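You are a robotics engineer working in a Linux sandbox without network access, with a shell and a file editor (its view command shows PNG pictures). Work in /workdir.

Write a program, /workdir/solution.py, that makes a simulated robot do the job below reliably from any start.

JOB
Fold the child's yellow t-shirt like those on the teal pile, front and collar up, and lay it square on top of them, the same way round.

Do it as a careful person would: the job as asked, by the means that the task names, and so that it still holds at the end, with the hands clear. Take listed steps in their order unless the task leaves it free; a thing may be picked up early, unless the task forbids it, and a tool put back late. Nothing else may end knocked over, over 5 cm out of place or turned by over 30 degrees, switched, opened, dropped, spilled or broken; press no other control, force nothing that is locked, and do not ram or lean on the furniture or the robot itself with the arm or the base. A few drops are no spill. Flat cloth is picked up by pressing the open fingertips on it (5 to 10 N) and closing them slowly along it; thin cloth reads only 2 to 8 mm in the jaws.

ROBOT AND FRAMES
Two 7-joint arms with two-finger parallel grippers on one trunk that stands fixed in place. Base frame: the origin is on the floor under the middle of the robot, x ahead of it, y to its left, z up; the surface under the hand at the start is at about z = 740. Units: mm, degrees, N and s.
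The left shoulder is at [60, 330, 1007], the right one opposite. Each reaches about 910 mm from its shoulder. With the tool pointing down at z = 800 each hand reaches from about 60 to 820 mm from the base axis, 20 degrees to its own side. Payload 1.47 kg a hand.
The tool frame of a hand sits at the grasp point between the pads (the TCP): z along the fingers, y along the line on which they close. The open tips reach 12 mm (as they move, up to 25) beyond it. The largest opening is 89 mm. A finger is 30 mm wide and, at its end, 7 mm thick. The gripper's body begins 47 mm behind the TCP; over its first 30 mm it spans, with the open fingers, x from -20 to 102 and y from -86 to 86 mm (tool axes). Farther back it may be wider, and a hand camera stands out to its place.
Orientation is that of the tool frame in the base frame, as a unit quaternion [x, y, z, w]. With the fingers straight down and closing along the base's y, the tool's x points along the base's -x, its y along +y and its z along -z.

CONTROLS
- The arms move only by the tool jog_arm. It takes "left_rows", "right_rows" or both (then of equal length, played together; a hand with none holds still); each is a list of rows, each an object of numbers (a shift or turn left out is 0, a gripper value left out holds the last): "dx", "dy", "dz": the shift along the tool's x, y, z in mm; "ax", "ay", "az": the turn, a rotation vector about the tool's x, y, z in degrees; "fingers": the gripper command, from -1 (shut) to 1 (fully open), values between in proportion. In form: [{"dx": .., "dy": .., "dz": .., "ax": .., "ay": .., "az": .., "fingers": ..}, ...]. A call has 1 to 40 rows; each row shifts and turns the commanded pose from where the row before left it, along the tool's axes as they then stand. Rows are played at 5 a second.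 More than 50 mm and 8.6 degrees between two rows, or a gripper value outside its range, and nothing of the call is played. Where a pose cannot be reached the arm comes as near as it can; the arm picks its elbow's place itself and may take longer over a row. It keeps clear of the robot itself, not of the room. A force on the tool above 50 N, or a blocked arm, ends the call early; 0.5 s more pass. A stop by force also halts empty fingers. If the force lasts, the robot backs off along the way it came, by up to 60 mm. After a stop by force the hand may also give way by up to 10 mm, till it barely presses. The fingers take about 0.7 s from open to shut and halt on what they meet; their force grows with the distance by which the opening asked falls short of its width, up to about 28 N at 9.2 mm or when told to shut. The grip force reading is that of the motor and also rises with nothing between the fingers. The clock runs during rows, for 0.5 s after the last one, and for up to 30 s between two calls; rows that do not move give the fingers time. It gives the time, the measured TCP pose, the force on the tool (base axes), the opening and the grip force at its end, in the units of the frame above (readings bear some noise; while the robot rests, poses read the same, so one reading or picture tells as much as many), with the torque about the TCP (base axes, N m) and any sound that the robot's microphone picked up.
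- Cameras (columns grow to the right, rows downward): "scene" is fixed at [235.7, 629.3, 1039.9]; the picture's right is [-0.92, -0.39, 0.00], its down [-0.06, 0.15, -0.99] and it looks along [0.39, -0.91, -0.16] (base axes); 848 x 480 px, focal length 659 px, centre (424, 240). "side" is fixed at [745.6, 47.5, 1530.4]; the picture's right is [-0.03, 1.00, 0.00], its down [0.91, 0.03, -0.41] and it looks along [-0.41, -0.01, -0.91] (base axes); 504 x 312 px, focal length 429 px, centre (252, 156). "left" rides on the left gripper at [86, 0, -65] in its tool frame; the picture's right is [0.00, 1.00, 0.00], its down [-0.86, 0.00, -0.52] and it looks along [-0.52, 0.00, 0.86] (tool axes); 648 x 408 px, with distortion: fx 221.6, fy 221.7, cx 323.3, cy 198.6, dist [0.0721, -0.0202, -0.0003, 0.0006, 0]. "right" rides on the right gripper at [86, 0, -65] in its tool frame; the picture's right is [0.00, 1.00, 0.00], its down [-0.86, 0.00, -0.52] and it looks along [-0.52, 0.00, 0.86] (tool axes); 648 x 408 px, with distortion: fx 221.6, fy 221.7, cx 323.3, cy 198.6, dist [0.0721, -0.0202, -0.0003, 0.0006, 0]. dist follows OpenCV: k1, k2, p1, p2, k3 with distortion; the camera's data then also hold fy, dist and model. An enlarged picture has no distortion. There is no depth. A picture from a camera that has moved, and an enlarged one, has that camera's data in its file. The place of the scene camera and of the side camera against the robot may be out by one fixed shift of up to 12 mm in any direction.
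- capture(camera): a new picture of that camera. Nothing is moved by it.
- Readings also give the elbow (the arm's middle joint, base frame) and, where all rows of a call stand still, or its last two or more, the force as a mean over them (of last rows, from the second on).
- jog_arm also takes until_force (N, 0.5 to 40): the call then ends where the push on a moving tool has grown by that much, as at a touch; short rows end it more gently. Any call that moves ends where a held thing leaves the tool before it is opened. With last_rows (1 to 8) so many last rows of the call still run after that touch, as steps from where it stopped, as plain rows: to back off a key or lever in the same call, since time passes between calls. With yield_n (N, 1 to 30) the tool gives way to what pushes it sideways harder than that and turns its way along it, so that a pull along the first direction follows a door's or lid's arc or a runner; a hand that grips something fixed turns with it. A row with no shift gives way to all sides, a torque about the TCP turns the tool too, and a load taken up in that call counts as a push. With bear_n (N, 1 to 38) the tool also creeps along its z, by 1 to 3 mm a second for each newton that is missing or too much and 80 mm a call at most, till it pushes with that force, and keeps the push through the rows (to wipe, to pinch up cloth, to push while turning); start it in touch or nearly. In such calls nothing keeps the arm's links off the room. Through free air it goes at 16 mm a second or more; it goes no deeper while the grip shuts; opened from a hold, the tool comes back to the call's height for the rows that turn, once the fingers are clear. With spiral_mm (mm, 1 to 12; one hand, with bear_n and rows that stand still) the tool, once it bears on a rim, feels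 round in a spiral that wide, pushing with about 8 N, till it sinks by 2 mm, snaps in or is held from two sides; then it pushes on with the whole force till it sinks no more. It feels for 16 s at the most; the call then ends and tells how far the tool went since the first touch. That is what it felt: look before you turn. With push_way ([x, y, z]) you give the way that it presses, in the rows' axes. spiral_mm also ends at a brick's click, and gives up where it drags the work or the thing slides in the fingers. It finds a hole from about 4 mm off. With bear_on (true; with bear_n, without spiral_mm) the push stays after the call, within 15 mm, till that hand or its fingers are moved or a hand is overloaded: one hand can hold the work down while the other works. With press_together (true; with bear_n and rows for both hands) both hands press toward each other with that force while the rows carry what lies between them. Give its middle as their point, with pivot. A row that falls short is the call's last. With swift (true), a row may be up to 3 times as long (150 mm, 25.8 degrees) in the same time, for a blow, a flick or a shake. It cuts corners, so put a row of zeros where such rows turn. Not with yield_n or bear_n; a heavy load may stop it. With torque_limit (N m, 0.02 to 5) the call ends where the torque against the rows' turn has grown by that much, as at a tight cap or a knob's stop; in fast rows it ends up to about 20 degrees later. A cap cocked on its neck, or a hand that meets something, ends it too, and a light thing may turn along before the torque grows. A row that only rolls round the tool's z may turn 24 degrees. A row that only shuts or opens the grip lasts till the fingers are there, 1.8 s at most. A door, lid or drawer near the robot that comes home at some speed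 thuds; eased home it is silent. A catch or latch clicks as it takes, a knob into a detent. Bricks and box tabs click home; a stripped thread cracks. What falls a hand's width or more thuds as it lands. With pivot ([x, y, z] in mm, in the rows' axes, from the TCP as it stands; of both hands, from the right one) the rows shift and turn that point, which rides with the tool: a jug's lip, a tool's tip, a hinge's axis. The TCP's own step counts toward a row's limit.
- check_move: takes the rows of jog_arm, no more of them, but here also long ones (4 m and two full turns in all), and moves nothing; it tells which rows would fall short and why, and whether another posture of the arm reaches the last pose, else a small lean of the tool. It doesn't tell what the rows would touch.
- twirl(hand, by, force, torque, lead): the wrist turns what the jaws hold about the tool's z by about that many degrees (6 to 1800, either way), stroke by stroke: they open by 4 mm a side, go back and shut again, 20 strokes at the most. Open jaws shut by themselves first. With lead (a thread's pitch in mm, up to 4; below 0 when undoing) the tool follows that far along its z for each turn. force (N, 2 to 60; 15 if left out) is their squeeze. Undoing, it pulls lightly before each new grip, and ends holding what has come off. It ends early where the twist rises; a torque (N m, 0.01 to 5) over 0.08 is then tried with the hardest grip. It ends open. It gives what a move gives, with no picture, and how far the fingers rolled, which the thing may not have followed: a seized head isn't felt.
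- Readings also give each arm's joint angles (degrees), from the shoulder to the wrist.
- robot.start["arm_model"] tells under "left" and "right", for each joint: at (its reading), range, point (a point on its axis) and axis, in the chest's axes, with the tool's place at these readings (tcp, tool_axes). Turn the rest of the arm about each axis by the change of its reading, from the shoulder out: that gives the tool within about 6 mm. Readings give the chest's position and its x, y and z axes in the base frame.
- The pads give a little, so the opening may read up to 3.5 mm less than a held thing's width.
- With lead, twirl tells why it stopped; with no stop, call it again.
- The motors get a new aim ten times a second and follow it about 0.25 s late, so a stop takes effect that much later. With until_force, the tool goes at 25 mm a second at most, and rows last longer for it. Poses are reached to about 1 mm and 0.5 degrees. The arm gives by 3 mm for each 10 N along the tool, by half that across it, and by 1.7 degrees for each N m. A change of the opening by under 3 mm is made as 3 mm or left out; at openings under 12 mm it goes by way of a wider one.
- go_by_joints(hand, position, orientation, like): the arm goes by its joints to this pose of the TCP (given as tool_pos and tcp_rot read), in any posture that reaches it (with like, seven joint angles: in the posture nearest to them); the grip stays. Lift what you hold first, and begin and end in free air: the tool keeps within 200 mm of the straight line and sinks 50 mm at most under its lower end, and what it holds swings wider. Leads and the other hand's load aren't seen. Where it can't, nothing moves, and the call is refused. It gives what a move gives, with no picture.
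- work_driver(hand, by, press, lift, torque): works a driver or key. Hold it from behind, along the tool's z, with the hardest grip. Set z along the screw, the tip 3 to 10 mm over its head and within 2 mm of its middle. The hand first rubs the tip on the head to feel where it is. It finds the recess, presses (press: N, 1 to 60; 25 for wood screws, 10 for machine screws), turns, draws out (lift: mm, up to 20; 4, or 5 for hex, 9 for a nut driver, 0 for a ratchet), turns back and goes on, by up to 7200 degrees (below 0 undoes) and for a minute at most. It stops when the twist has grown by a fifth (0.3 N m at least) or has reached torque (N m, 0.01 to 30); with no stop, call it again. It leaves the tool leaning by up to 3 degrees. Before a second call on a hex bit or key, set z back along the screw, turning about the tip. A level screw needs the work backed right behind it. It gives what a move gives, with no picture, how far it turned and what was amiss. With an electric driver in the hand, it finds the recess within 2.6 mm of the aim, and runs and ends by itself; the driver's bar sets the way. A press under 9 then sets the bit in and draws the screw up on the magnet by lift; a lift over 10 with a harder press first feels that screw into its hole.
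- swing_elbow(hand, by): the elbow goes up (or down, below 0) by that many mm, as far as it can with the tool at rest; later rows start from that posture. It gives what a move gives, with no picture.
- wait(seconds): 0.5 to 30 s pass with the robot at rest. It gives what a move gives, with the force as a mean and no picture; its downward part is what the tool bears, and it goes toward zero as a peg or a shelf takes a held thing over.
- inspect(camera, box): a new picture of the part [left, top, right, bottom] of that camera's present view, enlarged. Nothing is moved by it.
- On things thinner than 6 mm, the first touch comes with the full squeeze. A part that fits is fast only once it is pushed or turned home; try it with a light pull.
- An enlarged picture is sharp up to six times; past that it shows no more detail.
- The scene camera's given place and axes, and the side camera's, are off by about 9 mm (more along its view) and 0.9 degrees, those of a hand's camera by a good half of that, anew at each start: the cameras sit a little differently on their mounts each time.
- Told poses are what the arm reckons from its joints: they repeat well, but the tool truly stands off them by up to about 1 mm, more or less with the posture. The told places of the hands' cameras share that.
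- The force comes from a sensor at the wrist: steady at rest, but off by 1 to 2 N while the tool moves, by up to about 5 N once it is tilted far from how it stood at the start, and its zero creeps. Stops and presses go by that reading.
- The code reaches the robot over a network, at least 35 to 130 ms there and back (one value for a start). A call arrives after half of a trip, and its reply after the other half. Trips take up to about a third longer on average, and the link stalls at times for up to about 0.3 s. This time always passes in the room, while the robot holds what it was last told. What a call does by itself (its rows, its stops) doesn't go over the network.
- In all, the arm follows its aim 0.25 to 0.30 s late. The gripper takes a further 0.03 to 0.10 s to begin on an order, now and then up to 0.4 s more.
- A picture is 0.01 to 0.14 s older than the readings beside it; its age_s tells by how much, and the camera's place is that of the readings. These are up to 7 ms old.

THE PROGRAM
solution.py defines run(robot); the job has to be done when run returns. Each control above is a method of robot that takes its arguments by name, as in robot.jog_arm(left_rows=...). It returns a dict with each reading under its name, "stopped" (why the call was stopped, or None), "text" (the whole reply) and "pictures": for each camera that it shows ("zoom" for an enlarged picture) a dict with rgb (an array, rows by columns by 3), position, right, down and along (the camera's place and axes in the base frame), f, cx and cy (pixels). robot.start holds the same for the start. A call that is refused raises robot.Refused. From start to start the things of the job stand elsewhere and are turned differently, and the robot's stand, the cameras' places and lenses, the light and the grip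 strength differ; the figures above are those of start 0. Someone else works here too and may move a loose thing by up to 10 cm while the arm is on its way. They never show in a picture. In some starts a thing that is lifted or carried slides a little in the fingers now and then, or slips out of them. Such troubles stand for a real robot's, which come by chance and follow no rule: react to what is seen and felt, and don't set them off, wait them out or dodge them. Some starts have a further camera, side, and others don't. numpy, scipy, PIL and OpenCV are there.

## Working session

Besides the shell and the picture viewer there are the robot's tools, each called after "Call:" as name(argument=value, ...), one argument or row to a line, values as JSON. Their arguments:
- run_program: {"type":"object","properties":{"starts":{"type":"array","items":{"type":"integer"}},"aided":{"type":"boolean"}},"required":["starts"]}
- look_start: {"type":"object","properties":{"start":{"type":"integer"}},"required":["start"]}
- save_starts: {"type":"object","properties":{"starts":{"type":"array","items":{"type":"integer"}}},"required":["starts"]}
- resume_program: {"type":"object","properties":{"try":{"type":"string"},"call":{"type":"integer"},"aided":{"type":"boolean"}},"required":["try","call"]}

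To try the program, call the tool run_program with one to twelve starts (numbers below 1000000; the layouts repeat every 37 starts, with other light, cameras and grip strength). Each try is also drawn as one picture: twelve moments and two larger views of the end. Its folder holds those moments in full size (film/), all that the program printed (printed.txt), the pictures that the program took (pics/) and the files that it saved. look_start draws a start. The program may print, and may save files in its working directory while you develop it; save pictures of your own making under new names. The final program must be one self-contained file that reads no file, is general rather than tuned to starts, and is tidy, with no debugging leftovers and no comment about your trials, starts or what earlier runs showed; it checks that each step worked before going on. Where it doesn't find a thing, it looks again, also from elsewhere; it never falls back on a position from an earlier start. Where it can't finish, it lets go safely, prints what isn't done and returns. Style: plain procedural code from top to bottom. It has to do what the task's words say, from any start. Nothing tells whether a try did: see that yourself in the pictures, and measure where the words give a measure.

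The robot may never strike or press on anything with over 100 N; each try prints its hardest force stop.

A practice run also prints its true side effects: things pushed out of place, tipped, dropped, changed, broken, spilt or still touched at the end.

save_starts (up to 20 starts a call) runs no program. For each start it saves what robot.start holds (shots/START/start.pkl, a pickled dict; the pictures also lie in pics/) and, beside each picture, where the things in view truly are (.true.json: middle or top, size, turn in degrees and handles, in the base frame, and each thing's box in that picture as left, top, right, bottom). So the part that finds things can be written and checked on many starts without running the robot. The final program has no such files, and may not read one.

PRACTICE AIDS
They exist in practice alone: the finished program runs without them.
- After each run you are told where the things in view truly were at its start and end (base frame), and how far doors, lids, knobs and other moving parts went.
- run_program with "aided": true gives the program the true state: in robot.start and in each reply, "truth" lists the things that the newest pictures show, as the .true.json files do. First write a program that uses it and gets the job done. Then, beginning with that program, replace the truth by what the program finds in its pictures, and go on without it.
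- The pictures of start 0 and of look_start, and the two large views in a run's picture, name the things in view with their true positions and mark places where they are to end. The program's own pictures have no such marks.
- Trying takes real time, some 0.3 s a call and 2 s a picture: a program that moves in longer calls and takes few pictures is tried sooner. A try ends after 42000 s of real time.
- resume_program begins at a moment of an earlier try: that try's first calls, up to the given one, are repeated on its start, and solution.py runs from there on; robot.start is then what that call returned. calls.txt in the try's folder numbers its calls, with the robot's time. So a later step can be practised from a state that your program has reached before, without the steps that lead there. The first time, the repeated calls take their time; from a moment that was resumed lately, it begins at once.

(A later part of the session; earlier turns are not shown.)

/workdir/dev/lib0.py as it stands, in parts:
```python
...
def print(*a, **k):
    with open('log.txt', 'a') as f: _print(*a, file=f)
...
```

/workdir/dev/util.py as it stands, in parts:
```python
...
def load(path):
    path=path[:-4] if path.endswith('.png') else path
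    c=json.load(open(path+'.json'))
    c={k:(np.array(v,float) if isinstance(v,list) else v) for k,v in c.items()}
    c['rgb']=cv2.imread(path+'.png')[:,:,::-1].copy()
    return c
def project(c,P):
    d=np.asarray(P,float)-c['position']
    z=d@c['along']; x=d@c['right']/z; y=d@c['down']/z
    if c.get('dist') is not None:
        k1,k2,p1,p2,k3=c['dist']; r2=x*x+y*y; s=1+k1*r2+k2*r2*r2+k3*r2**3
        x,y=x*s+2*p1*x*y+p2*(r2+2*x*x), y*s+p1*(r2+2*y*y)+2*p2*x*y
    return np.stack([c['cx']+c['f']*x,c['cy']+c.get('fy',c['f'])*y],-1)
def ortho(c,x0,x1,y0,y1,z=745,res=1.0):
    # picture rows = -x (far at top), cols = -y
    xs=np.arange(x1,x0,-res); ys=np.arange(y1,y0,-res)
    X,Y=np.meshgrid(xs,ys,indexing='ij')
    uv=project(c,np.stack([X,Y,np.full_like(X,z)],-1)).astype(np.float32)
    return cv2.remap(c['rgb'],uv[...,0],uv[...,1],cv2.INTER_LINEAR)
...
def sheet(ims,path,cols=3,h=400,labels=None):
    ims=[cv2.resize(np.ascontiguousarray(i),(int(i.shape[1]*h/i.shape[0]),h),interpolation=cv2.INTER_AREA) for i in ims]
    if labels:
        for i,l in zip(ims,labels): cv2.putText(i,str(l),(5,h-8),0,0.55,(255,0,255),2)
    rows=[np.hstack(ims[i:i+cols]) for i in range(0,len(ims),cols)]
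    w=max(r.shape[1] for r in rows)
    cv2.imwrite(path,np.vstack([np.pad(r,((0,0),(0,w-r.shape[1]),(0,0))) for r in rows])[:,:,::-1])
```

Call:
run_program(
  starts=[0,2,4,6,9,11,16,18,19,21,25,33],
  aided=true,
)

```text
start 0: the program ran to its end; ended at 35 s after 28 calls; force stops 1, the hardest at 50 N; side effects: none; picture: runs/008_start0/film.png
truly, at the start (base frame, mm): yellow t-shirt middle [474.0, 54.0, 772.0], its own corners (two of the hem, then the upper outer ends) [[395.0, 50.0, 741.0], [467.0, 59.0, 741.0], [523.0, -44.0, 741.0], [419.0, 131.0, 741.0]], the middle of its top edge [558.0, 32.0, 745.0], 20% lying open; folded teal t-shirt middle [416.0, -385.0, 779.0], turned -89.0 degrees; folded teal t-shirt middle [426.0, -380.0, 758.0], turned -91.0 degrees; linen board middle [421.0, -380.0, 744.0], turned -90.0 degrees
truly, at the end (base frame, mm): yellow t-shirt middle [474.0, 54.0, 772.0], its own corners (two of the hem, then the upper outer ends) [[395.0, 50.0, 741.0], [467.0, 59.0, 741.0], [523.0, -44.0, 741.0], [419.0, 131.0, 741.0]], the middle of its top edge [558.0, 32.0, 745.0], 20% lying open; folded teal t-shirt middle [416.0, -385.0, 779.0], turned -89.0 degrees; folded teal t-shirt middle [426.0, -380.0, 758.0], turned -91.0 degrees; linen board middle [421.0, -380.0, 744.0], turned -90.0 degrees

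start 2: the program ran to its end; ended at 33 s after 28 calls; force stops 1, the hardest at 50 N; side effects: none; picture: runs/008_start2/film.png
truly, at the start (base frame, mm): yellow t-shirt middle [524.0, -96.0, 772.0], its own corners (two of the hem, then the upper outer ends) [[445.0, -100.0, 741.0], [517.0, -91.0, 741.0], [573.0, -194.0, 741.0], [469.0, -19.0, 741.0]], the middle of its top edge [608.0, -118.0, 745.0], 20% lying open; folded teal t-shirt middle [463.0, -541.0, 779.0], turned -88.0 degrees
truly, at the end (base frame, mm): yellow t-shirt middle [524.0, -96.0, 772.0], its own corners (two of the hem, then the upper outer ends) [[445.0, -100.0, 741.0], [517.0, -91.0, 741.0], [573.0, -194.0, 741.0], [469.0, -19.0, 741.0]], the middle of its top edge [608.0, -118.0, 745.0], 20% lying open; folded teal t-shirt middle [463.0, -541.0, 779.0], turned -88.0 degrees; folded teal t-shirt middle [473.0, -536.0, 758.0], turned -91.0 degrees; linen board middle [468.0, -536.0, 744.0], turned -89.0 degrees

start 4: the program ran to its end; ended at 32 s after 28 calls; force stops 0; side effects: none; picture: runs/008_start4/film.png
truly, at the start (base frame, mm): yellow t-shirt middle [518.0, -164.0, 772.0], its own corners (two of the hem, then the upper outer ends) [[597.0, -159.0, 741.0], [525.0, -168.0, 741.0], [469.0, -66.0, 741.0], [573.0, -241.0, 741.0]], the middle of its top edge [434.0, -142.0, 745.0], 20% lying open; folded teal t-shirt middle [466.0, -585.0, 779.0], turned -89.0 degrees; folded teal t-shirt middle [476.0, -580.0, 758.0], turned -91.0 degrees
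truly, at the end (base frame, mm): yellow t-shirt middle [518.0, -164.0, 772.0], its own corners (two of the hem, then the upper outer ends) [[597.0, -159.0, 741.0], [525.0, -168.0, 741.0], [469.0, -66.0, 741.0], [573.0, -241.0, 741.0]], the middle of its top edge [434.0, -142.0, 745.0], 20% lying open; folded teal t-shirt middle [466.0, -585.0, 779.0], turned -89.0 degrees; folded teal t-shirt middle [476.0, -580.0, 758.0], turned -91.0 degrees; linen board middle [471.0, -580.0, 744.0], turned -90.0 degrees; tiffin board middle [546.0, 85.0, 509.0], turned -90.0 degrees

start 6: the program ran to its end; ended at 30 s after 28 calls; force stops 1, the hardest at 85 N; side effects: none; picture: runs/008_start6/film.png
truly, at the start (base frame, mm): yellow t-shirt middle [468.0, -114.0, 772.0], its own corners (two of the hem, then the upper outer ends) [[547.0, -109.0, 741.0], [475.0, -118.0, 741.0], [419.0, -16.0, 741.0], [523.0, -191.0, 741.0]], the middle of its top edge [384.0, -92.0, 745.0], 20% lying open; folded teal t-shirt middle [416.0, -535.0, 779.0], turned -89.0 degrees; folded teal t-shirt middle [426.0, -530.0, 758.0], turned -91.0 degrees; linen board middle [421.0, -530.0, 744.0], turned -90.0 degrees
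truly, at the end (base frame, mm): yellow t-shirt middle [468.0, -114.0, 772.0], its own corners (two of the hem, then the upper outer ends) [[547.0, -109.0, 741.0], [475.0, -118.0, 741.0], [419.0, -16.0, 741.0], [523.0, -191.0, 741.0]], the middle of its top edge [384.0, -92.0, 745.0], 20% lying open; folded teal t-shirt middle [416.0, -535.0, 779.0], turned -89.0 degrees; folded teal t-shirt middle [426.0, -530.0, 758.0], turned -91.0 degrees; linen board middle [421.0, -530.0, 744.0], turned -90.0 degrees

start 9: the program ran to its end; ended at 36 s after 28 calls; force stops 1, the hardest at 72 N; side effects: none; picture: runs/008_start9/film.png
truly, at the start (base frame, mm): yellow t-shirt middle [574.0, -96.0, 772.0], its own corners (two of the hem, then the upper outer ends) [[495.0, -100.0, 741.0], [567.0, -91.0, 741.0], [623.0, -194.0, 741.0], [519.0, -19.0, 741.0]], the middle of its top edge [658.0, -118.0, 745.0], 20% lying open; folded teal t-shirt middle [516.0, -534.0, 779.0], turned -89.0 degrees; folded teal t-shirt middle [526.0, -530.0, 758.0], turned -91.0 degrees; linen board middle [521.0, -530.0, 744.0], turned -90.0 degrees
truly, at the end (base frame, mm): yellow t-shirt middle [574.0, -96.0, 772.0], its own corners (two of the hem, then the upper outer ends) [[495.0, -100.0, 741.0], [567.0, -91.0, 741.0], [623.0, -194.0, 741.0], [519.0, -19.0, 741.0]], the middle of its top edge [658.0, -118.0, 745.0], 20% lying open; folded teal t-shirt middle [516.0, -534.0, 779.0], turned -89.0 degrees; folded teal t-shirt middle [526.0, -530.0, 758.0], turned -91.0 degrees; linen board middle [521.0, -530.0, 744.0], turned -90.0 degrees

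start 11: the program ran to its end; ended at 32 s after 28 calls; force stops 1, the hardest at 50 N; side effects: none; picture: runs/008_start11/film.png
truly, at the start (base frame, mm): yellow t-shirt middle [518.0, -164.0, 772.0], its own corners (two of the hem, then the upper outer ends) [[597.0, -159.0, 741.0], [525.0, -168.0, 741.0], [469.0, -66.0, 741.0], [573.0, -241.0, 741.0]], the middle of its top edge [434.0, -142.0, 745.0], 20% lying open; folded teal t-shirt middle [466.0, -585.0, 779.0], turned -89.0 degrees; folded teal t-shirt middle [476.0, -580.0, 758.0], turned -91.0 degrees; linen board middle [471.0, -580.0, 744.0], turned -90.0 degrees
truly, at the end (base frame, mm): yellow t-shirt middle [518.0, -164.0, 772.0], its own corners (two of the hem, then the upper outer ends) [[597.0, -159.0, 741.0], [525.0, -168.0, 741.0], [469.0, -66.0, 741.0], [573.0, -241.0, 741.0]], the middle of its top edge [434.0, -142.0, 745.0], 20% lying open; folded teal t-shirt middle [466.0, -585.0, 779.0], turned -89.0 degrees; folded teal t-shirt middle [476.0, -580.0, 758.0], turned -91.0 degrees; linen board middle [471.0, -580.0, 744.0], turned -90.0 degrees; cooling ring middle [521.0, 153.0, 523.0], turned -90.0 degrees; tiffin board middle [546.0, 85.0, 509.0], turned -90.0 degrees

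start 16: the program ran to its end; ended at 34 s after 28 calls; force stops 1, the hardest at 50 N; side effects: none; picture: runs/008_start16/film.png
truly, at the start (base frame, mm): yellow t-shirt middle [568.0, -114.0, 772.0], its own corners (two of the hem, then the upper outer ends) [[647.0, -109.0, 741.0], [575.0, -118.0, 741.0], [519.0, -16.0, 741.0], [623.0, -191.0, 741.0]], the middle of its top edge [484.0, -92.0, 745.0], 20% lying open; folded teal t-shirt middle [516.0, -534.0, 779.0], turned -89.0 degrees; folded teal t-shirt middle [526.0, -530.0, 758.0], turned -91.0 degrees; linen board middle [521.0, -530.0, 744.0], turned -90.0 degrees
truly, at the end (base frame, mm): yellow t-shirt middle [568.0, -114.0, 772.0], its own corners (two of the hem, then the upper outer ends) [[647.0, -109.0, 741.0], [575.0, -118.0, 741.0], [519.0, -16.0, 741.0], [623.0, -191.0, 741.0]], the middle of its top edge [484.0, -92.0, 745.0], 20% lying open; folded teal t-shirt middle [516.0, -534.0, 779.0], turned -89.0 degrees; folded teal t-shirt middle [526.0, -530.0, 758.0], turned -91.0 degrees; linen board middle [521.0, -530.0, 744.0], turned -90.0 degrees

start 18: the program ran to its end; ended at 34 s after 28 calls; force stops 1, the hardest at 71 N; side effects: none; picture: runs/008_start18/film.png
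truly, at the start (base frame, mm): yellow t-shirt middle [468.0, -114.0, 772.0], its own corners (two of the hem, then the upper outer ends) [[547.0, -109.0, 741.0], [475.0, -118.0, 741.0], [419.0, -16.0, 741.0], [523.0, -191.0, 741.0]], the middle of its top edge [384.0, -92.0, 745.0], 20% lying open; folded teal t-shirt middle [416.0, -535.0, 779.0], turned -89.0 degrees; folded teal t-shirt middle [426.0, -530.0, 758.0], turned -91.0 degrees; linen board middle [421.0, -530.0, 744.0], turned -90.0 degrees
truly, at the end (base frame, mm): yellow t-shirt middle [468.0, -114.0, 772.0], its own corners (two of the hem, then the upper outer ends) [[547.0, -109.0, 741.0], [475.0, -118.0, 741.0], [419.0, -16.0, 741.0], [523.0, -191.0, 741.0]], the middle of its top edge [384.0, -92.0, 745.0], 20% lying open; folded teal t-shirt middle [416.0, -535.0, 779.0], turned -89.0 degrees; folded teal t-shirt middle [426.0, -530.0, 758.0], turned -91.0 degrees; linen board middle [421.0, -530.0, 744.0], turned -90.0 degrees

start 19: the program ran to its end; ended at 36 s after 28 calls; force stops 1, the hardest at 82 N; side effects: none; picture: runs/008_start19/film.png
truly, at the start (base frame, mm): yellow t-shirt middle [474.0, 4.0, 772.0], its own corners (two of the hem, then the upper outer ends) [[395.0, 0.0, 741.0], [467.0, 9.0, 741.0], [523.0, -94.0, 741.0], [419.0, 81.0, 741.0]], the middle of its top edge [558.0, -18.0, 745.0], 20% lying open; folded teal t-shirt middle [416.0, -435.0, 779.0], turned -89.0 degrees; folded teal t-shirt middle [426.0, -430.0, 758.0], turned -91.0 degrees; linen board middle [421.0, -430.0, 744.0], turned -90.0 degrees
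truly, at the end (base frame, mm): yellow t-shirt middle [474.0, 4.0, 772.0], its own corners (two of the hem, then the upper outer ends) [[395.0, 0.0, 741.0], [467.0, 9.0, 741.0], [523.0, -94.0, 741.0], [419.0, 81.0, 741.0]], the middle of its top edge [558.0, -18.0, 745.0], 20% lying open; folded teal t-shirt middle [416.0, -435.0, 779.0], turned -89.0 degrees; folded teal t-shirt middle [426.0, -430.0, 758.0], turned -91.0 degrees; linen board middle [421.0, -430.0, 744.0], turned -90.0 degrees

start 21: the program ran to its end; ended at 31 s after 28 calls; force stops 1, the hardest at 50 N; side effects: none; picture: runs/008_start21/film.png
truly, at the start (base frame, mm): yellow t-shirt middle [574.0, -96.0, 772.0], its own corners (two of the hem, then the upper outer ends) [[495.0, -100.0, 741.0], [567.0, -91.0, 741.0], [623.0, -194.0, 741.0], [519.0, -19.0, 741.0]], the middle of its top edge [658.0, -118.0, 745.0], 20% lying open; folded teal t-shirt middle [516.0, -534.0, 779.0], turned -89.0 degrees; folded teal t-shirt middle [526.0, -530.0, 758.0], turned -91.0 degrees; linen board middle [521.0, -530.0, 744.0], turned -90.0 degrees
truly, at the end (base frame, mm): yellow t-shirt middle [574.0, -96.0, 772.0], its own corners (two of the hem, then the upper outer ends) [[495.0, -100.0, 741.0], [567.0, -91.0, 741.0], [623.0, -194.0, 741.0], [519.0, -19.0, 741.0]], the middle of its top edge [658.0, -118.0, 745.0], 20% lying open; folded teal t-shirt middle [516.0, -534.0, 779.0], turned -89.0 degrees; folded teal t-shirt middle [526.0, -530.0, 758.0], turned -91.0 degrees; linen board middle [521.0, -530.0, 744.0], turned -90.0 degrees

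start 25: the program ran to its end; ended at 35 s after 28 calls; force stops 0; side effects: none; picture: runs/008_start25/film.png
truly, at the start (base frame, mm): yellow t-shirt middle [524.0, -46.0, 772.0], its own corners (two of the hem, then the upper outer ends) [[445.0, -50.0, 741.0], [517.0, -41.0, 741.0], [573.0, -144.0, 741.0], [469.0, 31.0, 741.0]], the middle of its top edge [608.0, -68.0, 745.0], 20% lying open; folded teal t-shirt middle [466.0, -485.0, 779.0], turned -89.0 degrees; folded teal t-shirt middle [476.0, -480.0, 758.0], turned -91.0 degrees; linen board middle [471.0, -480.0, 744.0], turned -90.0 degrees
truly, at the end (base frame, mm): yellow t-shirt middle [524.0, -46.0, 772.0], its own corners (two of the hem, then the upper outer ends) [[445.0, -50.0, 741.0], [517.0, -41.0, 741.0], [573.0, -144.0, 741.0], [469.0, 31.0, 741.0]], the middle of its top edge [608.0, -68.0, 745.0], 20% lying open; folded teal t-shirt middle [466.0, -485.0, 779.0], turned -89.0 degrees; folded teal t-shirt middle [476.0, -480.0, 758.0], turned -91.0 degrees; linen board middle [471.0, -480.0, 744.0], turned -90.0 degrees

start 33: the program ran to its end; ended at 33 s after 28 calls; force stops 1, the hardest at 50 N; side effects: none; picture: runs/008_start33/film.png
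truly, at the start (base frame, mm): yellow t-shirt middle [518.0, -64.0, 772.0], its own corners (two of the hem, then the upper outer ends) [[597.0, -59.0, 741.0], [525.0, -68.0, 741.0], [469.0, 34.0, 741.0], [573.0, -141.0, 741.0]], the middle of its top edge [434.0, -42.0, 745.0], 20% lying open; folded teal t-shirt middle [466.0, -485.0, 779.0], turned -89.0 degrees; folded teal t-shirt middle [476.0, -480.0, 758.0], turned -91.0 degrees; linen board middle [471.0, -480.0, 744.0], turned -90.0 degrees
truly, at the end (base frame, mm): yellow t-shirt middle [518.0, -64.0, 772.0], its own corners (two of the hem, then the upper outer ends) [[597.0, -59.0, 741.0], [525.0, -68.0, 741.0], [469.0, 34.0, 741.0], [573.0, -141.0, 741.0]], the middle of its top edge [434.0, -42.0, 745.0], 20% lying open; folded teal t-shirt middle [466.0, -485.0, 779.0], turned -89.0 degrees; folded teal t-shirt middle [476.0, -480.0, 758.0], turned -91.0 degrees; linen board middle [471.0, -480.0, 744.0], turned -90.0 degrees
```

```bash
cd /workdir; cut -c1-230 runs/008_start6/log.txt | sed 's/R \[.*\] [0-9.]* \[[^]]*\]//' ; for s in 0 2 4 9 11 16 18 19 21 25 33; do echo $s $(grep -h "^dx\|^az\|^single\|^go [0-9.]*$" runs/008_start$s/log.txt | cut -c1-12) ; grep -h -n "stopped\|!!" runs/008_start$s/log.txt | grep -v "as much" | sed 's/R \[.*\] [0-9.]* \[[^]]*\]//'| cut -c1-170; done
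```

```text
go 4 1.2462759017944336 | t 1.6 L [419.9, 260.4, 1150.6] 88.8 [0.2, -0.5, 0.6]  None []
go 9 1.8589880466461182 | t 4.2 L [420.1, 260.3, 1150.1] 88.8 [0.1, 0.1, 0.1]  None []
go 12 2.1464288234710693 | t 7.2 L [420.3, 259.9, 1150.1] 88.8 [0.4, 0.2, 0.1]  None []
go 12 2.1405723094940186 | t 10.4 L [420.2, 259.9, 1150.1] 88.8 [0.3, -0.1, 0.2]  None []
go 6 1.3309085369110107 | t 12.2 L [330.5, 250.5, 901.1] 25.9 [0.0, -0.2, 0.3]  None []
go 3 1.1719374656677246 | t 13.4 L [328.7, 250.0, 774.5] 25.9 [0.4, 0.1, -0.1]  None []
go 1 1.0754716396331787 | t 14.8 L [329.3, 249.3, 765.3] 25.9 [-0.1, 0.3, 1.9]  stopped in row 1 (left hand): the force on the tool changed by as much as was asked; the commanded pose 
go 3 0.9538547992706299 | t 16.0 L [330.9, 250.3, 765.1] 25.9 [-0.4, 0.2, 4.2]  None []
jog 1.7 | t 18.2 L [329.7, 250.3, 764.6] 0.0 [-0.7, 0.1, 4.2]  None []
dx.3 2.1999999999999993
go 3 1.1581189632415771 | t 19.4 L [329.8, 249.8, 765.1] 25.9 [-1.4, 0.1, 6.2]  None []
jog 1.7 | t 21.6 L [327.3, 250.5, 764.6] 0.0 [-0.5, 2.6, 6.8]  None []
dx.6 2.200000000000003
go 3 0.8831024169921875 | t 22.8 L [330.0, 249.3, 765.2] 25.9 [-3.5, 0.2, 10.4]  None []
jog 1.1 | t 24.2 L [327.1, 249.1, 764.3] 0.0 [1.3, 1.8, 7.0]  None []
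dx1.1 1.3999999999999986
go 3 1.1013317108154297 | t 25.3 L [328.1, 250.4, 765.2] 26.4 [-5.3, 1.2, 15.2]  None []
jog 1.2 | t 26.7 L [328.5, 250.4, 764.4] 0.0 [-2.9, 1.2, 10.0]  None []
az.5 1.3999999999999986
go 3 0.9514384269714355 | t 27.9 L [329.6, 249.8, 765.4] 26.4 [-4.5, 1.3, 13.5]  None []
go 1.1999999999999993
jog 0.9 | t 29.2 L [330.2, 249.1, 764.8] 0.0 [0.2, -0.2, -0.1]  stopped in row 1 (left hand): the force on the tool passed its limit at 85 N (the readings are from after the stop); the
single 1.3000000000000007
go 3 1.081960678100586 | t 30.4 L [329.9, 250.0, 865.7] 88.3 [-0.4, 0.3, -0.3]  None []
0 dx.3 2.10000 dx.6 6.5 dx1.1 1.3999 az.5 1.40000 go 1.1999999 single 1.200
17:go 3 1.0138452053070068 | t 29.7 L [327.4, 250.1, 765.2] 26.0 [0.2, 0.0, 0.7]  stopped in row 3 (left hand): the force on the tool passed its limit at 50 N (the readin
2 dx.3 1.80000 dx.6 2.89999 dx1.1 1.4000 az.5 0.89999 go 1.3000000 single 1.199
18:jog 0.8 | t 28.9 L [329.0, 249.9, 765.4] 13.2 [-0.5, -0.1, 1.0]  stopped in row 3 (left hand): the force on the tool passed its limit at 50 N (the readings are from af
4 dx.3 2.59999 dx.6 1.80000 dx1.1 1.3999 az.5 1.39999 go 1.3999999 single 1.0
9 dx.3 1.80000 dx.6 6.80000 dx1.1 1.4000 az.5 1.39999 go 1.3000000 single 1.199
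22:jog 1.0 | t 34.4 L [330.3, 250.4, 764.3] 0.0 [0.0, -0.2, 1.0]  stopped in row 1 (left hand): the force on the tool passed its limit at 72 N (the readings are from afte
11 dx.3 2.60000 dx.6 2.39999 dx1.1 1.3999 az.5 1.39999 go 1.3000000 single 1.199
4:   !! right hand out of reach, approached as far as the arm can: row 11 (row 11: joint 1, 7 at its end (1 is at the shoulder); short by 2.0 mm and 5.0 degrees)
6:   !! right hand out of reach, approached as far as the arm can: row 1 (row 1: joint 1, 7 at its end (1 is at the shoulder); short by 3.0 mm and 7.0 degrees)
9:go 1 1.2761764526367188 | t 16.0 L [330.7, 251.0, 757.4] 25.5 [0.1, 1.6, 1.3]  stopped in row 1 (left hand): the force on the tool passed its limit at 50 N (the reading
16 dx.3 3.0 dx.6 2.19999 dx1.1 1.2999 az.5 1.39999 go 1.2000000 single 1.0
22:jog 0.7 | t 33.2 L [329.8, 249.6, 764.5] 0.0 [0.2, 0.2, 0.0]  stopped in row 1 (left hand): the force on the tool passed its limit at 50 N (the readings are from after
18 dx.3 2.30000 dx.6 2.5 dx1.1 1.5 az.5 1.5 go 1.4000000 single 0.899
22:jog 0.8 | t 33.0 L [329.7, 250.0, 764.3] 0.0 [-0.3, -0.1, 0.1]  stopped in row 1 (left hand): the force on the tool passed its limit at 71 N (the readings are from aft
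19 dx.3 2.5 dx.6 6.59999 dx1.1 1.4000 az.5 1.39999 go 1.4000000 single 1.199
22:jog 1.1 | t 34.9 L [330.8, 250.7, 764.2] 0.0 [-1.2, -0.1, 1.9]  stopped in row 1 (left hand): the force on the tool passed its limit at 82 N (the readings are from aft
21 dx.3 2.39999 dx.6 1.89999 dx1.1 1.4000 az.5 1.40000 go 1.2999999 single 1.200
22:jog 0.9 | t 30.1 L [329.3, 250.3, 764.6] 0.0 [0.2, -0.1, 0.1]  stopped in row 1 (left hand): the force on the tool passed its limit at 50 N (the readings are from afte
25 dx.3 2.5 dx.6 2.29999 dx1.1 1.5 az.5 1.5 go 1.3000000 single 1.299
33 dx.3 2.30000 dx.6 1.80000 dx1.1 1.3999 az.5 1.70000 go 1.2999999 single 1.200
18:jog 1.4 | t 29.1 L [327.8, 249.8, 764.1] 0.0 [-0.1, 0.4, 0.2]  stopped in row 4 (left hand): the force on the tool passed its limit at 50 N (the readings are from afte
```

```bash
cd /workdir; ls runs/008_start0/pics | grep png | tr '\n' ' '; python3 -c "
import sys;sys.path.insert(0,'dev')
from util import *
ims=[]
for s in (0,21,19,11):
    fs=sorted(glob.glob(f'runs/008_start{s}/pics/*.png'))
    fs=[f for f in fs if '000_' not in f]
    ims+=[load(fs[i])['rgb'] for i in (0,1,4,7)]
sheet(ims,'view/a.png',4,300)
"
```

```text
000_left.png 000_right.png 000_scene.png 000_side.png 002_left.png 003_right.png 004_zoom.png 006_right.png 007_zoom.png 010_right.png 012_right.png 014_left.png 017_left.png 030_left.png 
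```

View /workdir/view/a.png

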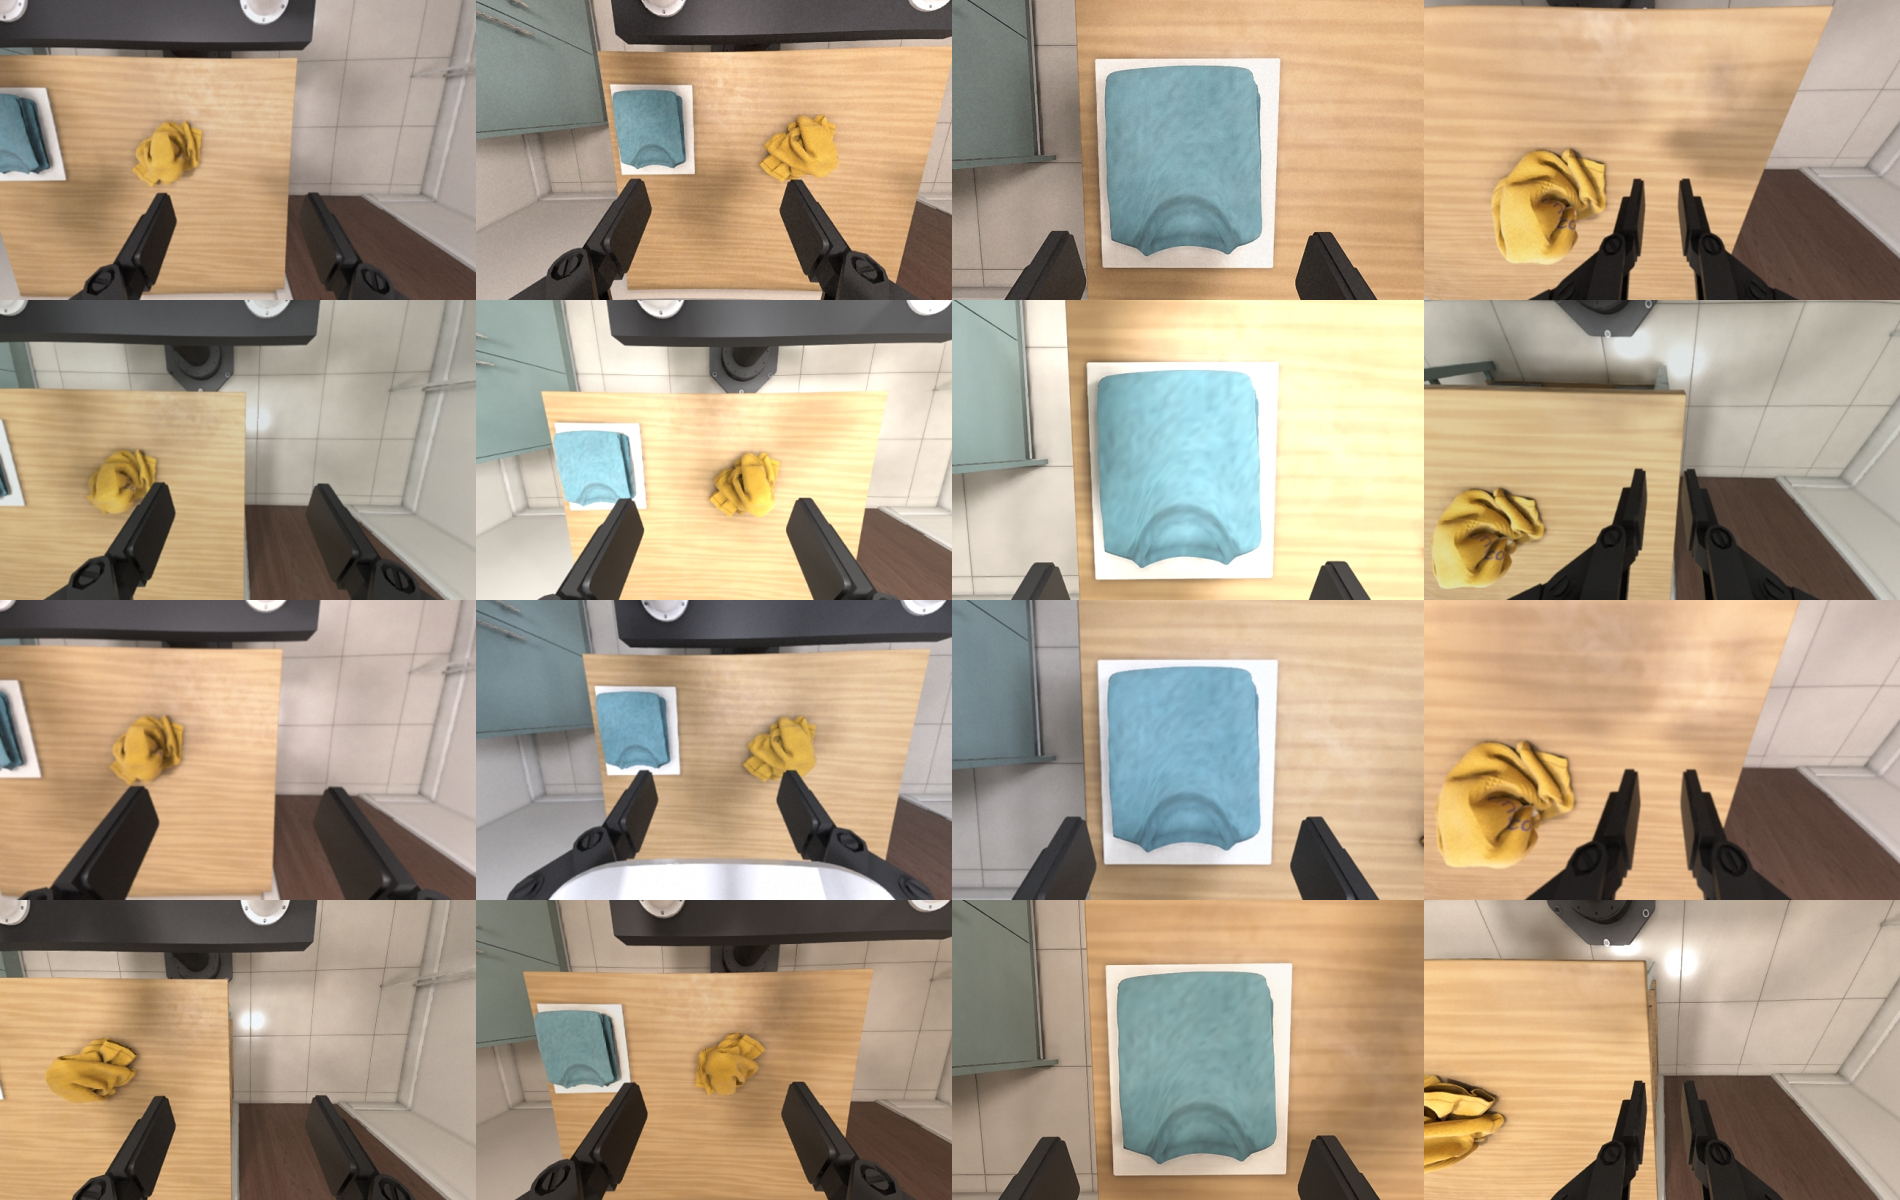

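```bash
cd /workdir; cat > dev/cal1.py <<'E'
import sys;sys.path.insert(0,'dev')
from util import *
import pickle
from scipy.spatial.transform import Rotation as Rot
np.set_printoptions(precision=1,suppress=True)
def tip(w): return 12 + 55 * (np.sqrt(1 - ((w - 18) / 110) ** 2) - 0.7644)
ims=[]
for s in range(0,40):
    d=pickle.load(open(f'shots/{s}/start.pkl','rb'))
    for h in ('left','right'):
        c=d['pictures'][h]; R=Rot.from_quat(d[h+'_tcp_rot']); p=np.array(d[h+'_tool_pos'])
        if s<10: print(s,h,R.inv().apply(c['position']-p),R.inv().apply(c['along'])*100,R.inv().apply(c['right'])*100,c['f'],c['cx'],c['cy'])
        if s<6:
          w=88.9
          for sg in (-1,1):
            P=[p+R.apply([x,sg*y,tip(w)]) for x,y in ((15,w/2),(15,w/2+7),(-15,w/2))]
            u=project(c,np.array(P)); o=(u[0]-[25,15]).astype(int)
            im=cv2.resize(c['rgb'][o[1]:o[1]+60,o[0]:o[0]+50],None,fx=5,fy=5,interpolation=cv2.INTER_CUBIC)
            for q in u: cv2.circle(im,tuple(((q-o+0.5)*5).astype(int)),3,(255,0,0),-1)
            ims.append(im)
sheet(ims,'view/a.png',8,260)
E
python3 dev/cal1.py
```

```text
0 left [ 87.7  -0.2 -64.7] [-51.7  -0.   85.6] [ -0.2 100.   -0.1] 221.6 323.3 198.6
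0 right [ 85.1  -0.2 -64.5] [-51.6  -0.   85.6] [ -0.2 100.   -0.1] 221.6 323.3 198.6
1 left [ 87.4  -0.7 -64.7] [-51.7  -0.   85.6] [  0.1 100.    0.1] 221.6 323.3 198.6
1 right [ 85.2   0.2 -64.6] [-51.7  -0.1  85.6] [  0.1 100.    0.1] 221.6 323.3 198.6
2 left [ 85.4  -1.  -64.4] [-51.7  -0.   85.6] [ -0. 100.   0.] 221.6 323.3 198.6
2 right [ 87.2   0.9 -64.7] [-51.8  -0.1  85.6] [ -0.2 100.   -0. ] 221.6 323.3 198.6
3 left [ 87.6  -0.2 -64.7] [-51.6  -0.   85.7] [  0.  100.    0.1] 221.6 323.3 198.6
3 right [ 85.1  -0.  -64.7] [-51.6   0.1  85.6] [  0.2 100.    0. ] 221.6 323.3 198.6
4 left [ 87.1  -1.2 -64.4] [-51.8  -0.2  85.5] [ -0.2 100.    0.2] 221.6 323.3 198.6
4 right [ 85.7   0.7 -64.6] [-51.7  -0.2  85.6] [ -0.1 100.    0.2] 221.6 323.3 198.6
5 left [ 86.9  -1.  -64.7] [-51.8  -0.1  85.6] [ -0.1 100.    0.1] 221.6 323.3 198.6
5 right [ 85.3   0.9 -64.5] [-51.8  -0.2  85.5] [ -0.  100.    0.2] 221.6 323.3 198.6
6 left [ 84.9   0.5 -64.8] [-51.7  -0.1  85.6] [  0.1 100.    0.2] 221.6 323.3 198.6
6 right [ 87.6  -0.3 -64.4] [-51.7  -0.1  85.6] [  0.  100.    0.1] 221.6 323.3 198.6
7 left [ 84.9  -0.2 -64.7] [-51.6   0.   85.7] [ -0.1 100.   -0.1] 221.6 323.3 198.6
7 right [ 87.5   0.5 -64.2] [-51.7   0.   85.6] [ -0. 100.  -0.] 221.6 323.3 198.6
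8 left [ 85.6   1.5 -64.5] [-51.7  -0.1  85.6] [ -0. 100.   0.] 221.6 323.3 198.6
8 right [ 86.7  -1.2 -64.4] [-51.7  -0.   85.6] [  0. 100.   0.] 221.6 323.3 198.6
9 left [ 85.3  -1.4 -63.1] [-51.8   0.1  85.6] [  0.2 100.    0. ] 221.6 323.3 198.6
9 right [ 86.8   1.  -64.9] [-51.7   0.1  85.6] [  0.2 100.    0. ] 221.6 323.3 198.6
```

View /workdir/view/a.png

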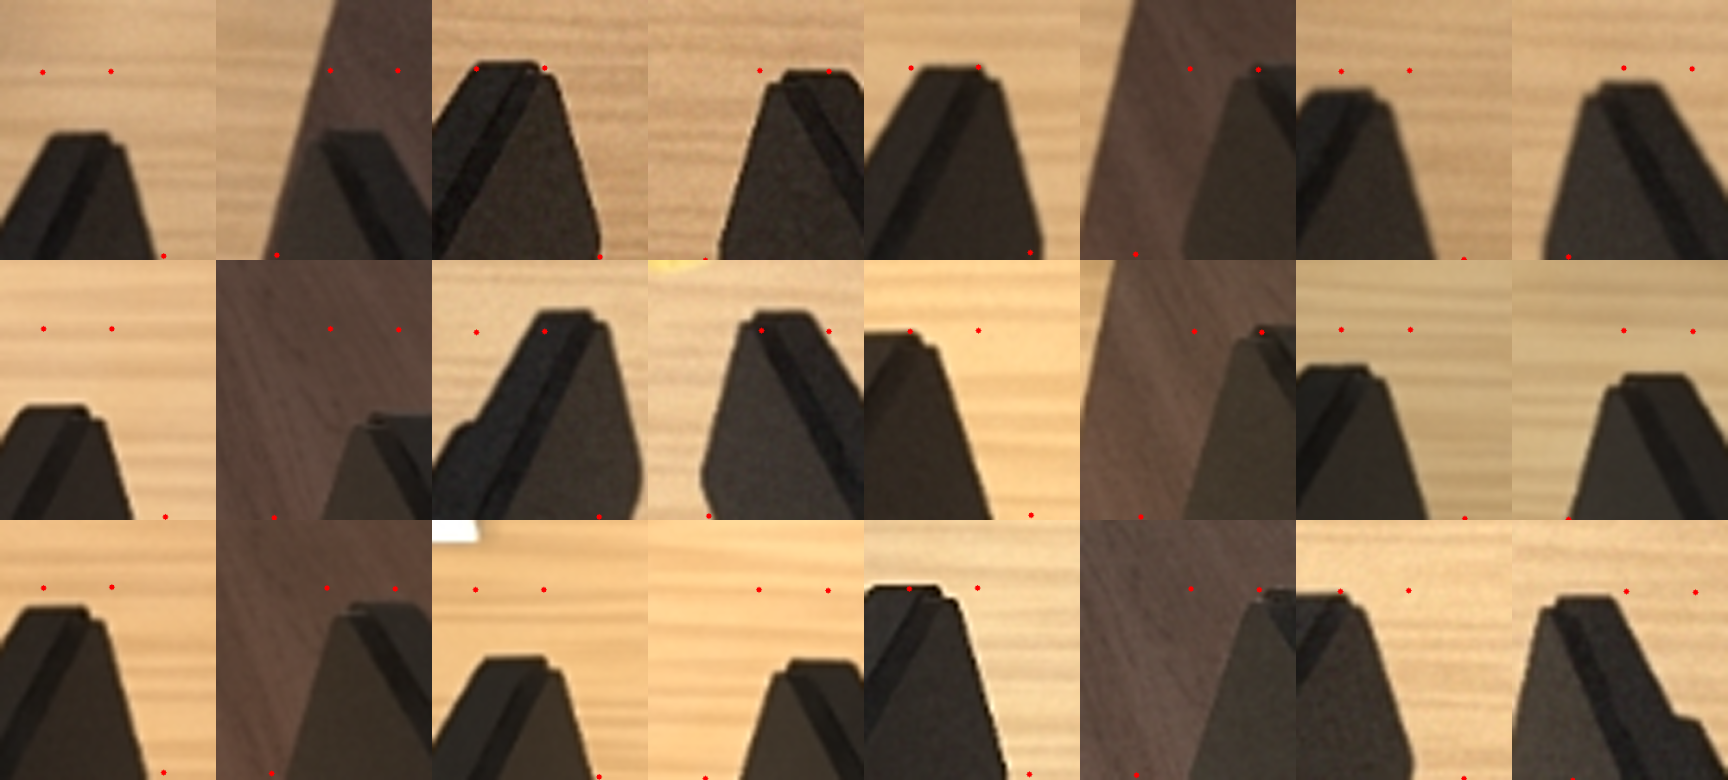

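```bash
cd /workdir; cat > dev/cal2.py <<'E'
import sys;sys.path.insert(0,'dev')
from util import *
import pickle,re
from scipy.spatial.transform import Rotation as Rot
from scipy.optimize import least_squares
np.set_printoptions(precision=1,suppress=True)
def tip(w): return 12 + 55 * (np.sqrt(1 - ((w - 18) / 110) ** 2) - 0.7644)
def toolframe(c):
    # nominal camera axes in tool
    A=np.array([[0,1,0],[-0.8562,0,-0.5167],[-0.5167,0,0.8562]])
    B=np.array([c['right'],c['down'],c['along']])
    R=B.T@A
    return c['position']-R@np.array([86,0,-65.]),R
def tips(c,w=88.9):
    p,R=toolframe(c)
    g=c['rgb'].max(2).astype(np.float32)
    out=[]
    for sg in (-1,1):
        u=project(c,p+R@[15,sg*(w/2+4),tip(w)]).astype(int)
        o=u-[45,35]
        win=cv2.resize(g[o[1]:o[1]+80,o[0]:o[0]+90],None,fx=4,fy=4,interpolation=cv2.INTER_LINEAR)
        lo,hi=np.percentile(win,[3,70])
        n,lab,st,_=cv2.connectedComponentsWithStats((win<lo+0.4*(hi-lo)).astype(np.uint8))
        k=1+np.argmax(st[1:,4]); m=lab==k
        top=np.argmax(m.sum(1)>=24)
        if top==0 or m[top+4].sum()>90: return None
        cols=np.nonzero(m[top+2:top+6])[1]
        out.append(o+(np.array([cols.mean(),top])+0.5)/4-0.5)
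    return np.array(out)
def rays(c,uv):
    K=np.array([[c['f'],0,c['cx']],[0,c.get('fy',c['f']),c['cy']],[0,0,1]])
    n=cv2.undistortPoints(np.array(uv,float).reshape(-1,1,2),K,c.get('dist')).reshape(-1,2)
    return n[:,:1]*c['right']+n[:,1:]*c['down']+c['along']
if __name__=='__main__':
  L=[]
  for s in range(40):
    d=pickle.load(open(f'shots/{s}/start.pkl','rb'))
    for h in ('left','right'):
        c=d['pictures'][h]; t=tips(c)
        if t is None: continue
        p,R=toolframe(c); r=rays(c,t)@R
        L.append(np.array([86,0,-65])+r*((15-86)/r[:,:1]))
  L=np.array(L); print(len(L),L.mean(0),np.median(L,0),L.std(0))
  def corners(c,B):
    # refine board corners from white mask
    from util import ortho
    x1,y1=B[:,0].max()+40,B[:,1].max()+40
    im=ortho(c,B[:,0].min()-40,x1,B[:,1].min()-40,y1,748,0.5).astype(float)
    m=((im[...,2]/im[...,0]>0.85)&(im[...,2]/im[...,0]<1.1)&(im[...,0]>0.85*np.percentile(im[...,0],80))).astype(np.uint8)
    m=cv2.morphologyEx(m,cv2.MORPH_OPEN,np.ones((5,5)))
    cs=max(cv2.findContours(m,0,1)[0],key=lambda q:cv2.contourArea(cv2.convexHull(q)))
    (cx,cy),(a,b),an=cv2.minAreaRect(cs)
    if abs(an)>45: a,b,an=b,a,an-90*np.sign(an)
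    return np.array([x1-cy/2,y1-cx/2,b/2,a/2,an])
  for s in [0, 2, 4, 6, 9, 11, 16, 18, 19, 21, 25, 33]:
    b=[t for f in glob.glob(f'shots/{s}/pics/*.true.json') for t in json.load(open(f))['things'] if t['name']=='linen board']
    ce=np.array(b[0]['centre'][:2]) if b else np.array([468,-536] if s==2 else [471,-580])
    B=ce+np.array([[135,115],[-135,-115]])
    fs=[f for f in sorted(glob.glob(f'runs/008_start{s}/pics/*right.png'))]
    c=load(fs[0]); t=tips(c) 
    if t is None: t=tips(load(fs[1]));c=load(fs[1])
    if t is None: print(s,'none');continue
    p,R=toolframe(c); r=rays(c,t)@R
    F=np.array([[15,-48.6,12.3],[15,48.6,12.3]])
    def res(x):
        rr=Rot.from_rotvec(x[3]*np.array([-0.67,0,0.74])).apply(r); rr/=np.linalg.norm(rr,axis=1)[:,None]
        return np.cross(F-np.array([86,0,-65])-x[:3],rr).ravel()
    x=least_squares(res,np.zeros(4)).x
    o=[]
    for f in fs[1:3]:
        c=load(f); e0=corners(c,B); p,R=toolframe(c)
        c['position']=c['position']+R@x[:3]; Q=Rot.from_rotvec(R@(x[3]*np.array([-0.67,0,0.74])))
        for k in ('right','down','along'): c[k]=Q.apply(c[k])
        e1=corners(c,B); o+=[e0-[*ce,270,230,0],e1-[*ce,270,230,0]]
    print(s,x[:3],round(np.degrees(x[3]),2),*o)
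E
python3 dev/cal2.py
```

```text
74 [[ 15.  -49.1   9.5]
 [ 15.   49.4   9.3]] [[ 15.  -48.7   9.8]
 [ 15.   48.8   9.6]] [[0.  4.1 5.3]
 [0.  4.4 5.3]]
0 [-2.1 -1.2  1.8] -0.23 [-6.5  6.  -5.  -5.   0. ] [-5.  5. -6. -6.  0.] [-4.2  4.  -2.5 -2.   0. ] [-3.3  2.3 -4.9 -4.  -0.1]
2 [ 5.9 -1.5 -7.6] -0.04 [-0.1  9.2 -5.4 -4.6 -0.5] [-1.   1.4 -0.5 -0.  -0.5] [ -0.9   1.4 -10.4  -9.3  -0.6] [-2.4 -0.3 -3.4 -3.2 -0.7]
4 [ 5.1 -1.2  5. ] -0.15 [ 1.8  0.2 -0.9  0.9  0.1] [-4.2  0.5 -2.5  0.   0. ] [  4.5  14.5  -3.  -29.    0. ] [ -2.5  15.8  -5.  -36.5   0. ]
6 [-3.9  0.1  8.3] 0.42 [-5.8 -9.4  1.   3.6 -0.4] [-8.3 -1.2 -4.  -2.  -0.1] [ -5.2   5.9   0.8 -16.   -0.4] [ -5.8   5.8  -6.5 -21.5   0. ]
9 [-3.4 -2.8  7.1] -0.36 [ -9.8   3.5 -12.5   2.    0. ] [-10.8   4.8 -19.1  -0.5  -0.3] [-1.9  5.2  3.4  2.1  0.4] [-2.2  1.8 -3.5 -3.5  0. ]
11 [-3.8 -0.2  6.1] 0.32 [-0.9  1.9 -1.5 -2.2 -0.3] [-3.   8.2 -6.  -6.5  0. ] [-27.4   1.5 -47.8  -0.2  -0.4] [-26.8   1.5 -52.5  -5.    0. ]
16 [-3.9  5.2  6.2] -0.12 [-7.4 -5.7 -0.5  0.6 -0.3] [-7.3  3.9 -4.3 -2.7 -0.4] [-5.  -3.2  1.   0.5  0. ] [-5.   1.5 -5.  -4.   0. ]
18 [-2.5  3.1  5.8] -0.03 [-2.6 -9.7  2.6  4.8  0.2] [-2.9 -2.4 -0.6  2.1  0.3] [-1.7 -5.1  2.2  0.8  0.2] [-2.2 -2.2 -2.5 -3.5  0. ]
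19 [-0.9 -2.4 -7.9] -0.04 [-6.2  9.2 -5.5 -4.5  0. ] [-1.7  4.  -1.5 -1.   0. ] [-7.7  2.8 -7.5 -6.5 -0. ] [-2.9  0.4 -2.3 -2.2 -0.2]
21 [-0.3 -0.7 14.6] 0.2 [  6.7 -10.    7.    8.4  -0.1] [-4.  -0.7 -1.   1.5  0. ] [-15.5  17.8  48.   44.5   0. ] [-21.8  20.   36.1  40.1   0.3]
25 [ 0.9 -2.7 -5.7] -0.31 [-9.8 13.8 -9.5 -8.5  0. ] [-6.7  6.8 -6.5 -5.5  0. ] [ -6.   20.8  -8.  -37.5   0. ] [ -3.9  18.2  -3.5 -34.2  -0.4]
33 [ 4.5 -1.6  7.6] -0.01 [ 2.2  0.1 -0.9  0.6 -0.2] [-5.8  1.4 -3.9 -1.9 -0.2] [4. 1. 0. 1. 0.] [-3.8 -1.  -3.5 -3.   0. ]
```

```bash
cd /workdir; sed -i 's/F=np.array(\[\[15,-48.6,12.3\],\[15,48.6,12.3\]\])/F=np.array([[15,-48.6,9.6],[15,48.6,9.6]])/' dev/cal2.py; python3 dev/cal2.py | cut -c1-150; cat > dev/seg1.py <<'E'
import sys;sys.path.insert(0,'dev')
from util import *
import pickle
ims=[]
fs=[f'shots/{s}/pics/000_right' for s in (21,6,25,27,19,16)]+['runs/004_start1/pics/019_right','runs/004_start10/pics/019_right','runs/004_start8/pics/020_left']
for f in fs:
    c=load(f); a=cv2.GaussianBlur(c['rgb'].astype(np.float32),(0,0),0.8)+4
    r,g,b=a.transpose(2,0,1)
    y=(g-b)/g
    ims+=[c['rgb'],cv2.applyColorMap(np.clip(y*255/0.9,0,255).astype(np.uint8),cv2.COLORMAP_TURBO)[:,:,::-1]]
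sheet(ims,'view/a.png',6,200)
E
python3 dev/seg1.py
```

```text
74 [[ 15.  -49.1   9.5]
 [ 15.   49.4   9.3]] [[ 15.  -48.7   9.8]
 [ 15.   48.8   9.6]] [[0.  4.1 5.3]
 [0.  4.4 5.3]]
0 [-2.1 -1.2 -0.9] -0.23 [-6.5  6.  -5.  -5.   0. ] [-3.8  4.  -4.5 -5.   0. ] [-4.2  4.  -2.5 -2.   0. ] [-2.2  2.  -2.5 -2.   0. ]
2 [  5.9  -1.5 -10.3] -0.04 [-0.1  9.2 -5.4 -4.6 -0.5] [ 0.7 -0.2  1.   0.9 -0.5] [ -0.9   1.4 -10.4  -9.3  -0.6] [-1.  -0.4 -1.5 -1.9 -0.6]
4 [ 5.1 -1.2  2.3] -0.15 [ 1.8  0.2 -0.9  0.9  0.1] [-2.8 -1.5 -1.5  1.   0. ] [  4.5  14.5  -3.  -29.    0. ] [ -1.2  15.8  -3.5 -35.5   0. ]
6 [-3.9  0.1  5.6] 0.42 [-5.8 -9.4  1.   3.6 -0.4] [-7.2 -3.2 -3.5 -0.5  0. ] [ -5.2   5.9   0.8 -16.   -0.4] [ -4.2   6.   -4.5 -20.    0. ]
9 [-3.4 -2.8  4.4] -0.36 [ -9.8   3.5 -12.5   2.    0. ] [ -8.7   3.1 -16.8   0.5  -0.2] [-1.9  5.2  3.4  2.1  0.4] [-1.   1.8 -1.  -1.5  0. ]
11 [-3.8 -0.2  3.4] 0.32 [-0.9  1.9 -1.5 -2.2 -0.3] [-1.5  6.3 -5.  -5.5  0. ] [-27.4   1.5 -47.8  -0.2  -0.4] [-25.8   1.8 -51.5  -3.5   0. ]
16 [-3.9  5.2  3.5] -0.12 [-7.4 -5.7 -0.5  0.6 -0.3] [-5.5  2.1 -2.8 -1.2 -0.4] [-5.  -3.2  1.   0.5  0. ] [-3.5  1.2 -3.  -2.5  0. ]
18 [-2.5  3.1  3.1] -0.03 [-2.6 -9.7  2.6  4.8  0.2] [-1.6 -4.1  0.4  3.2  0.2] [-1.7 -5.1  2.2  0.8  0.2] [-1.1 -2.2 -0.9 -1.8  0.1]
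19 [ -0.9  -2.4 -10.6] -0.04 [-6.2  9.2 -5.5 -4.5  0. ] [-0.8  2.5 -0.5  0.   0. ] [-7.7  2.8 -7.5 -6.5 -0. ] [-1.8  0.  -0.5  0.   0. ]
21 [-0.3 -0.7 11.9] 0.2 [  6.7 -10.    7.    8.4  -0.1] [-2.2 -2.5  0.5  2.   0. ] [-15.5  17.8  48.   44.5   0. ] [-20.7  19.4  38.1  41.2   0.2]
25 [ 0.9 -2.7 -8.4] -0.31 [-9.8 13.8 -9.5 -8.5  0. ] [-5.2  5.2 -5.5 -4.5  0. ] [ -6.   20.8  -8.  -37.5   0. ] [ -3.   17.5  -2.  -33.    0. ]
33 [ 4.5 -1.6  4.9] -0.01 [ 2.2  0.1 -0.9  0.6 -0.2] [-4.2  0.3 -2.6 -0.7 -0.3] [4. 1. 0. 1. 0.] [-2.5 -1.  -2.  -1.   0. ]Traceback (most recent call last):
  File "/workdir/dev/seg1.py", line 7, in <module>
    c=load(f); a=cv2.GaussianBlur(c['rgb'].astype(np.float32),(0,0),0.8)+4
  File "/workdir/dev/util.py", line 4, in load
    c=json.load(open(path+'.json'))
                ~~~~^^^^^^^^^^^^^^
FileNotFoundError: [Errno 2] No such file or directory: 'runs/004_start10/pics/019_right.json'
```

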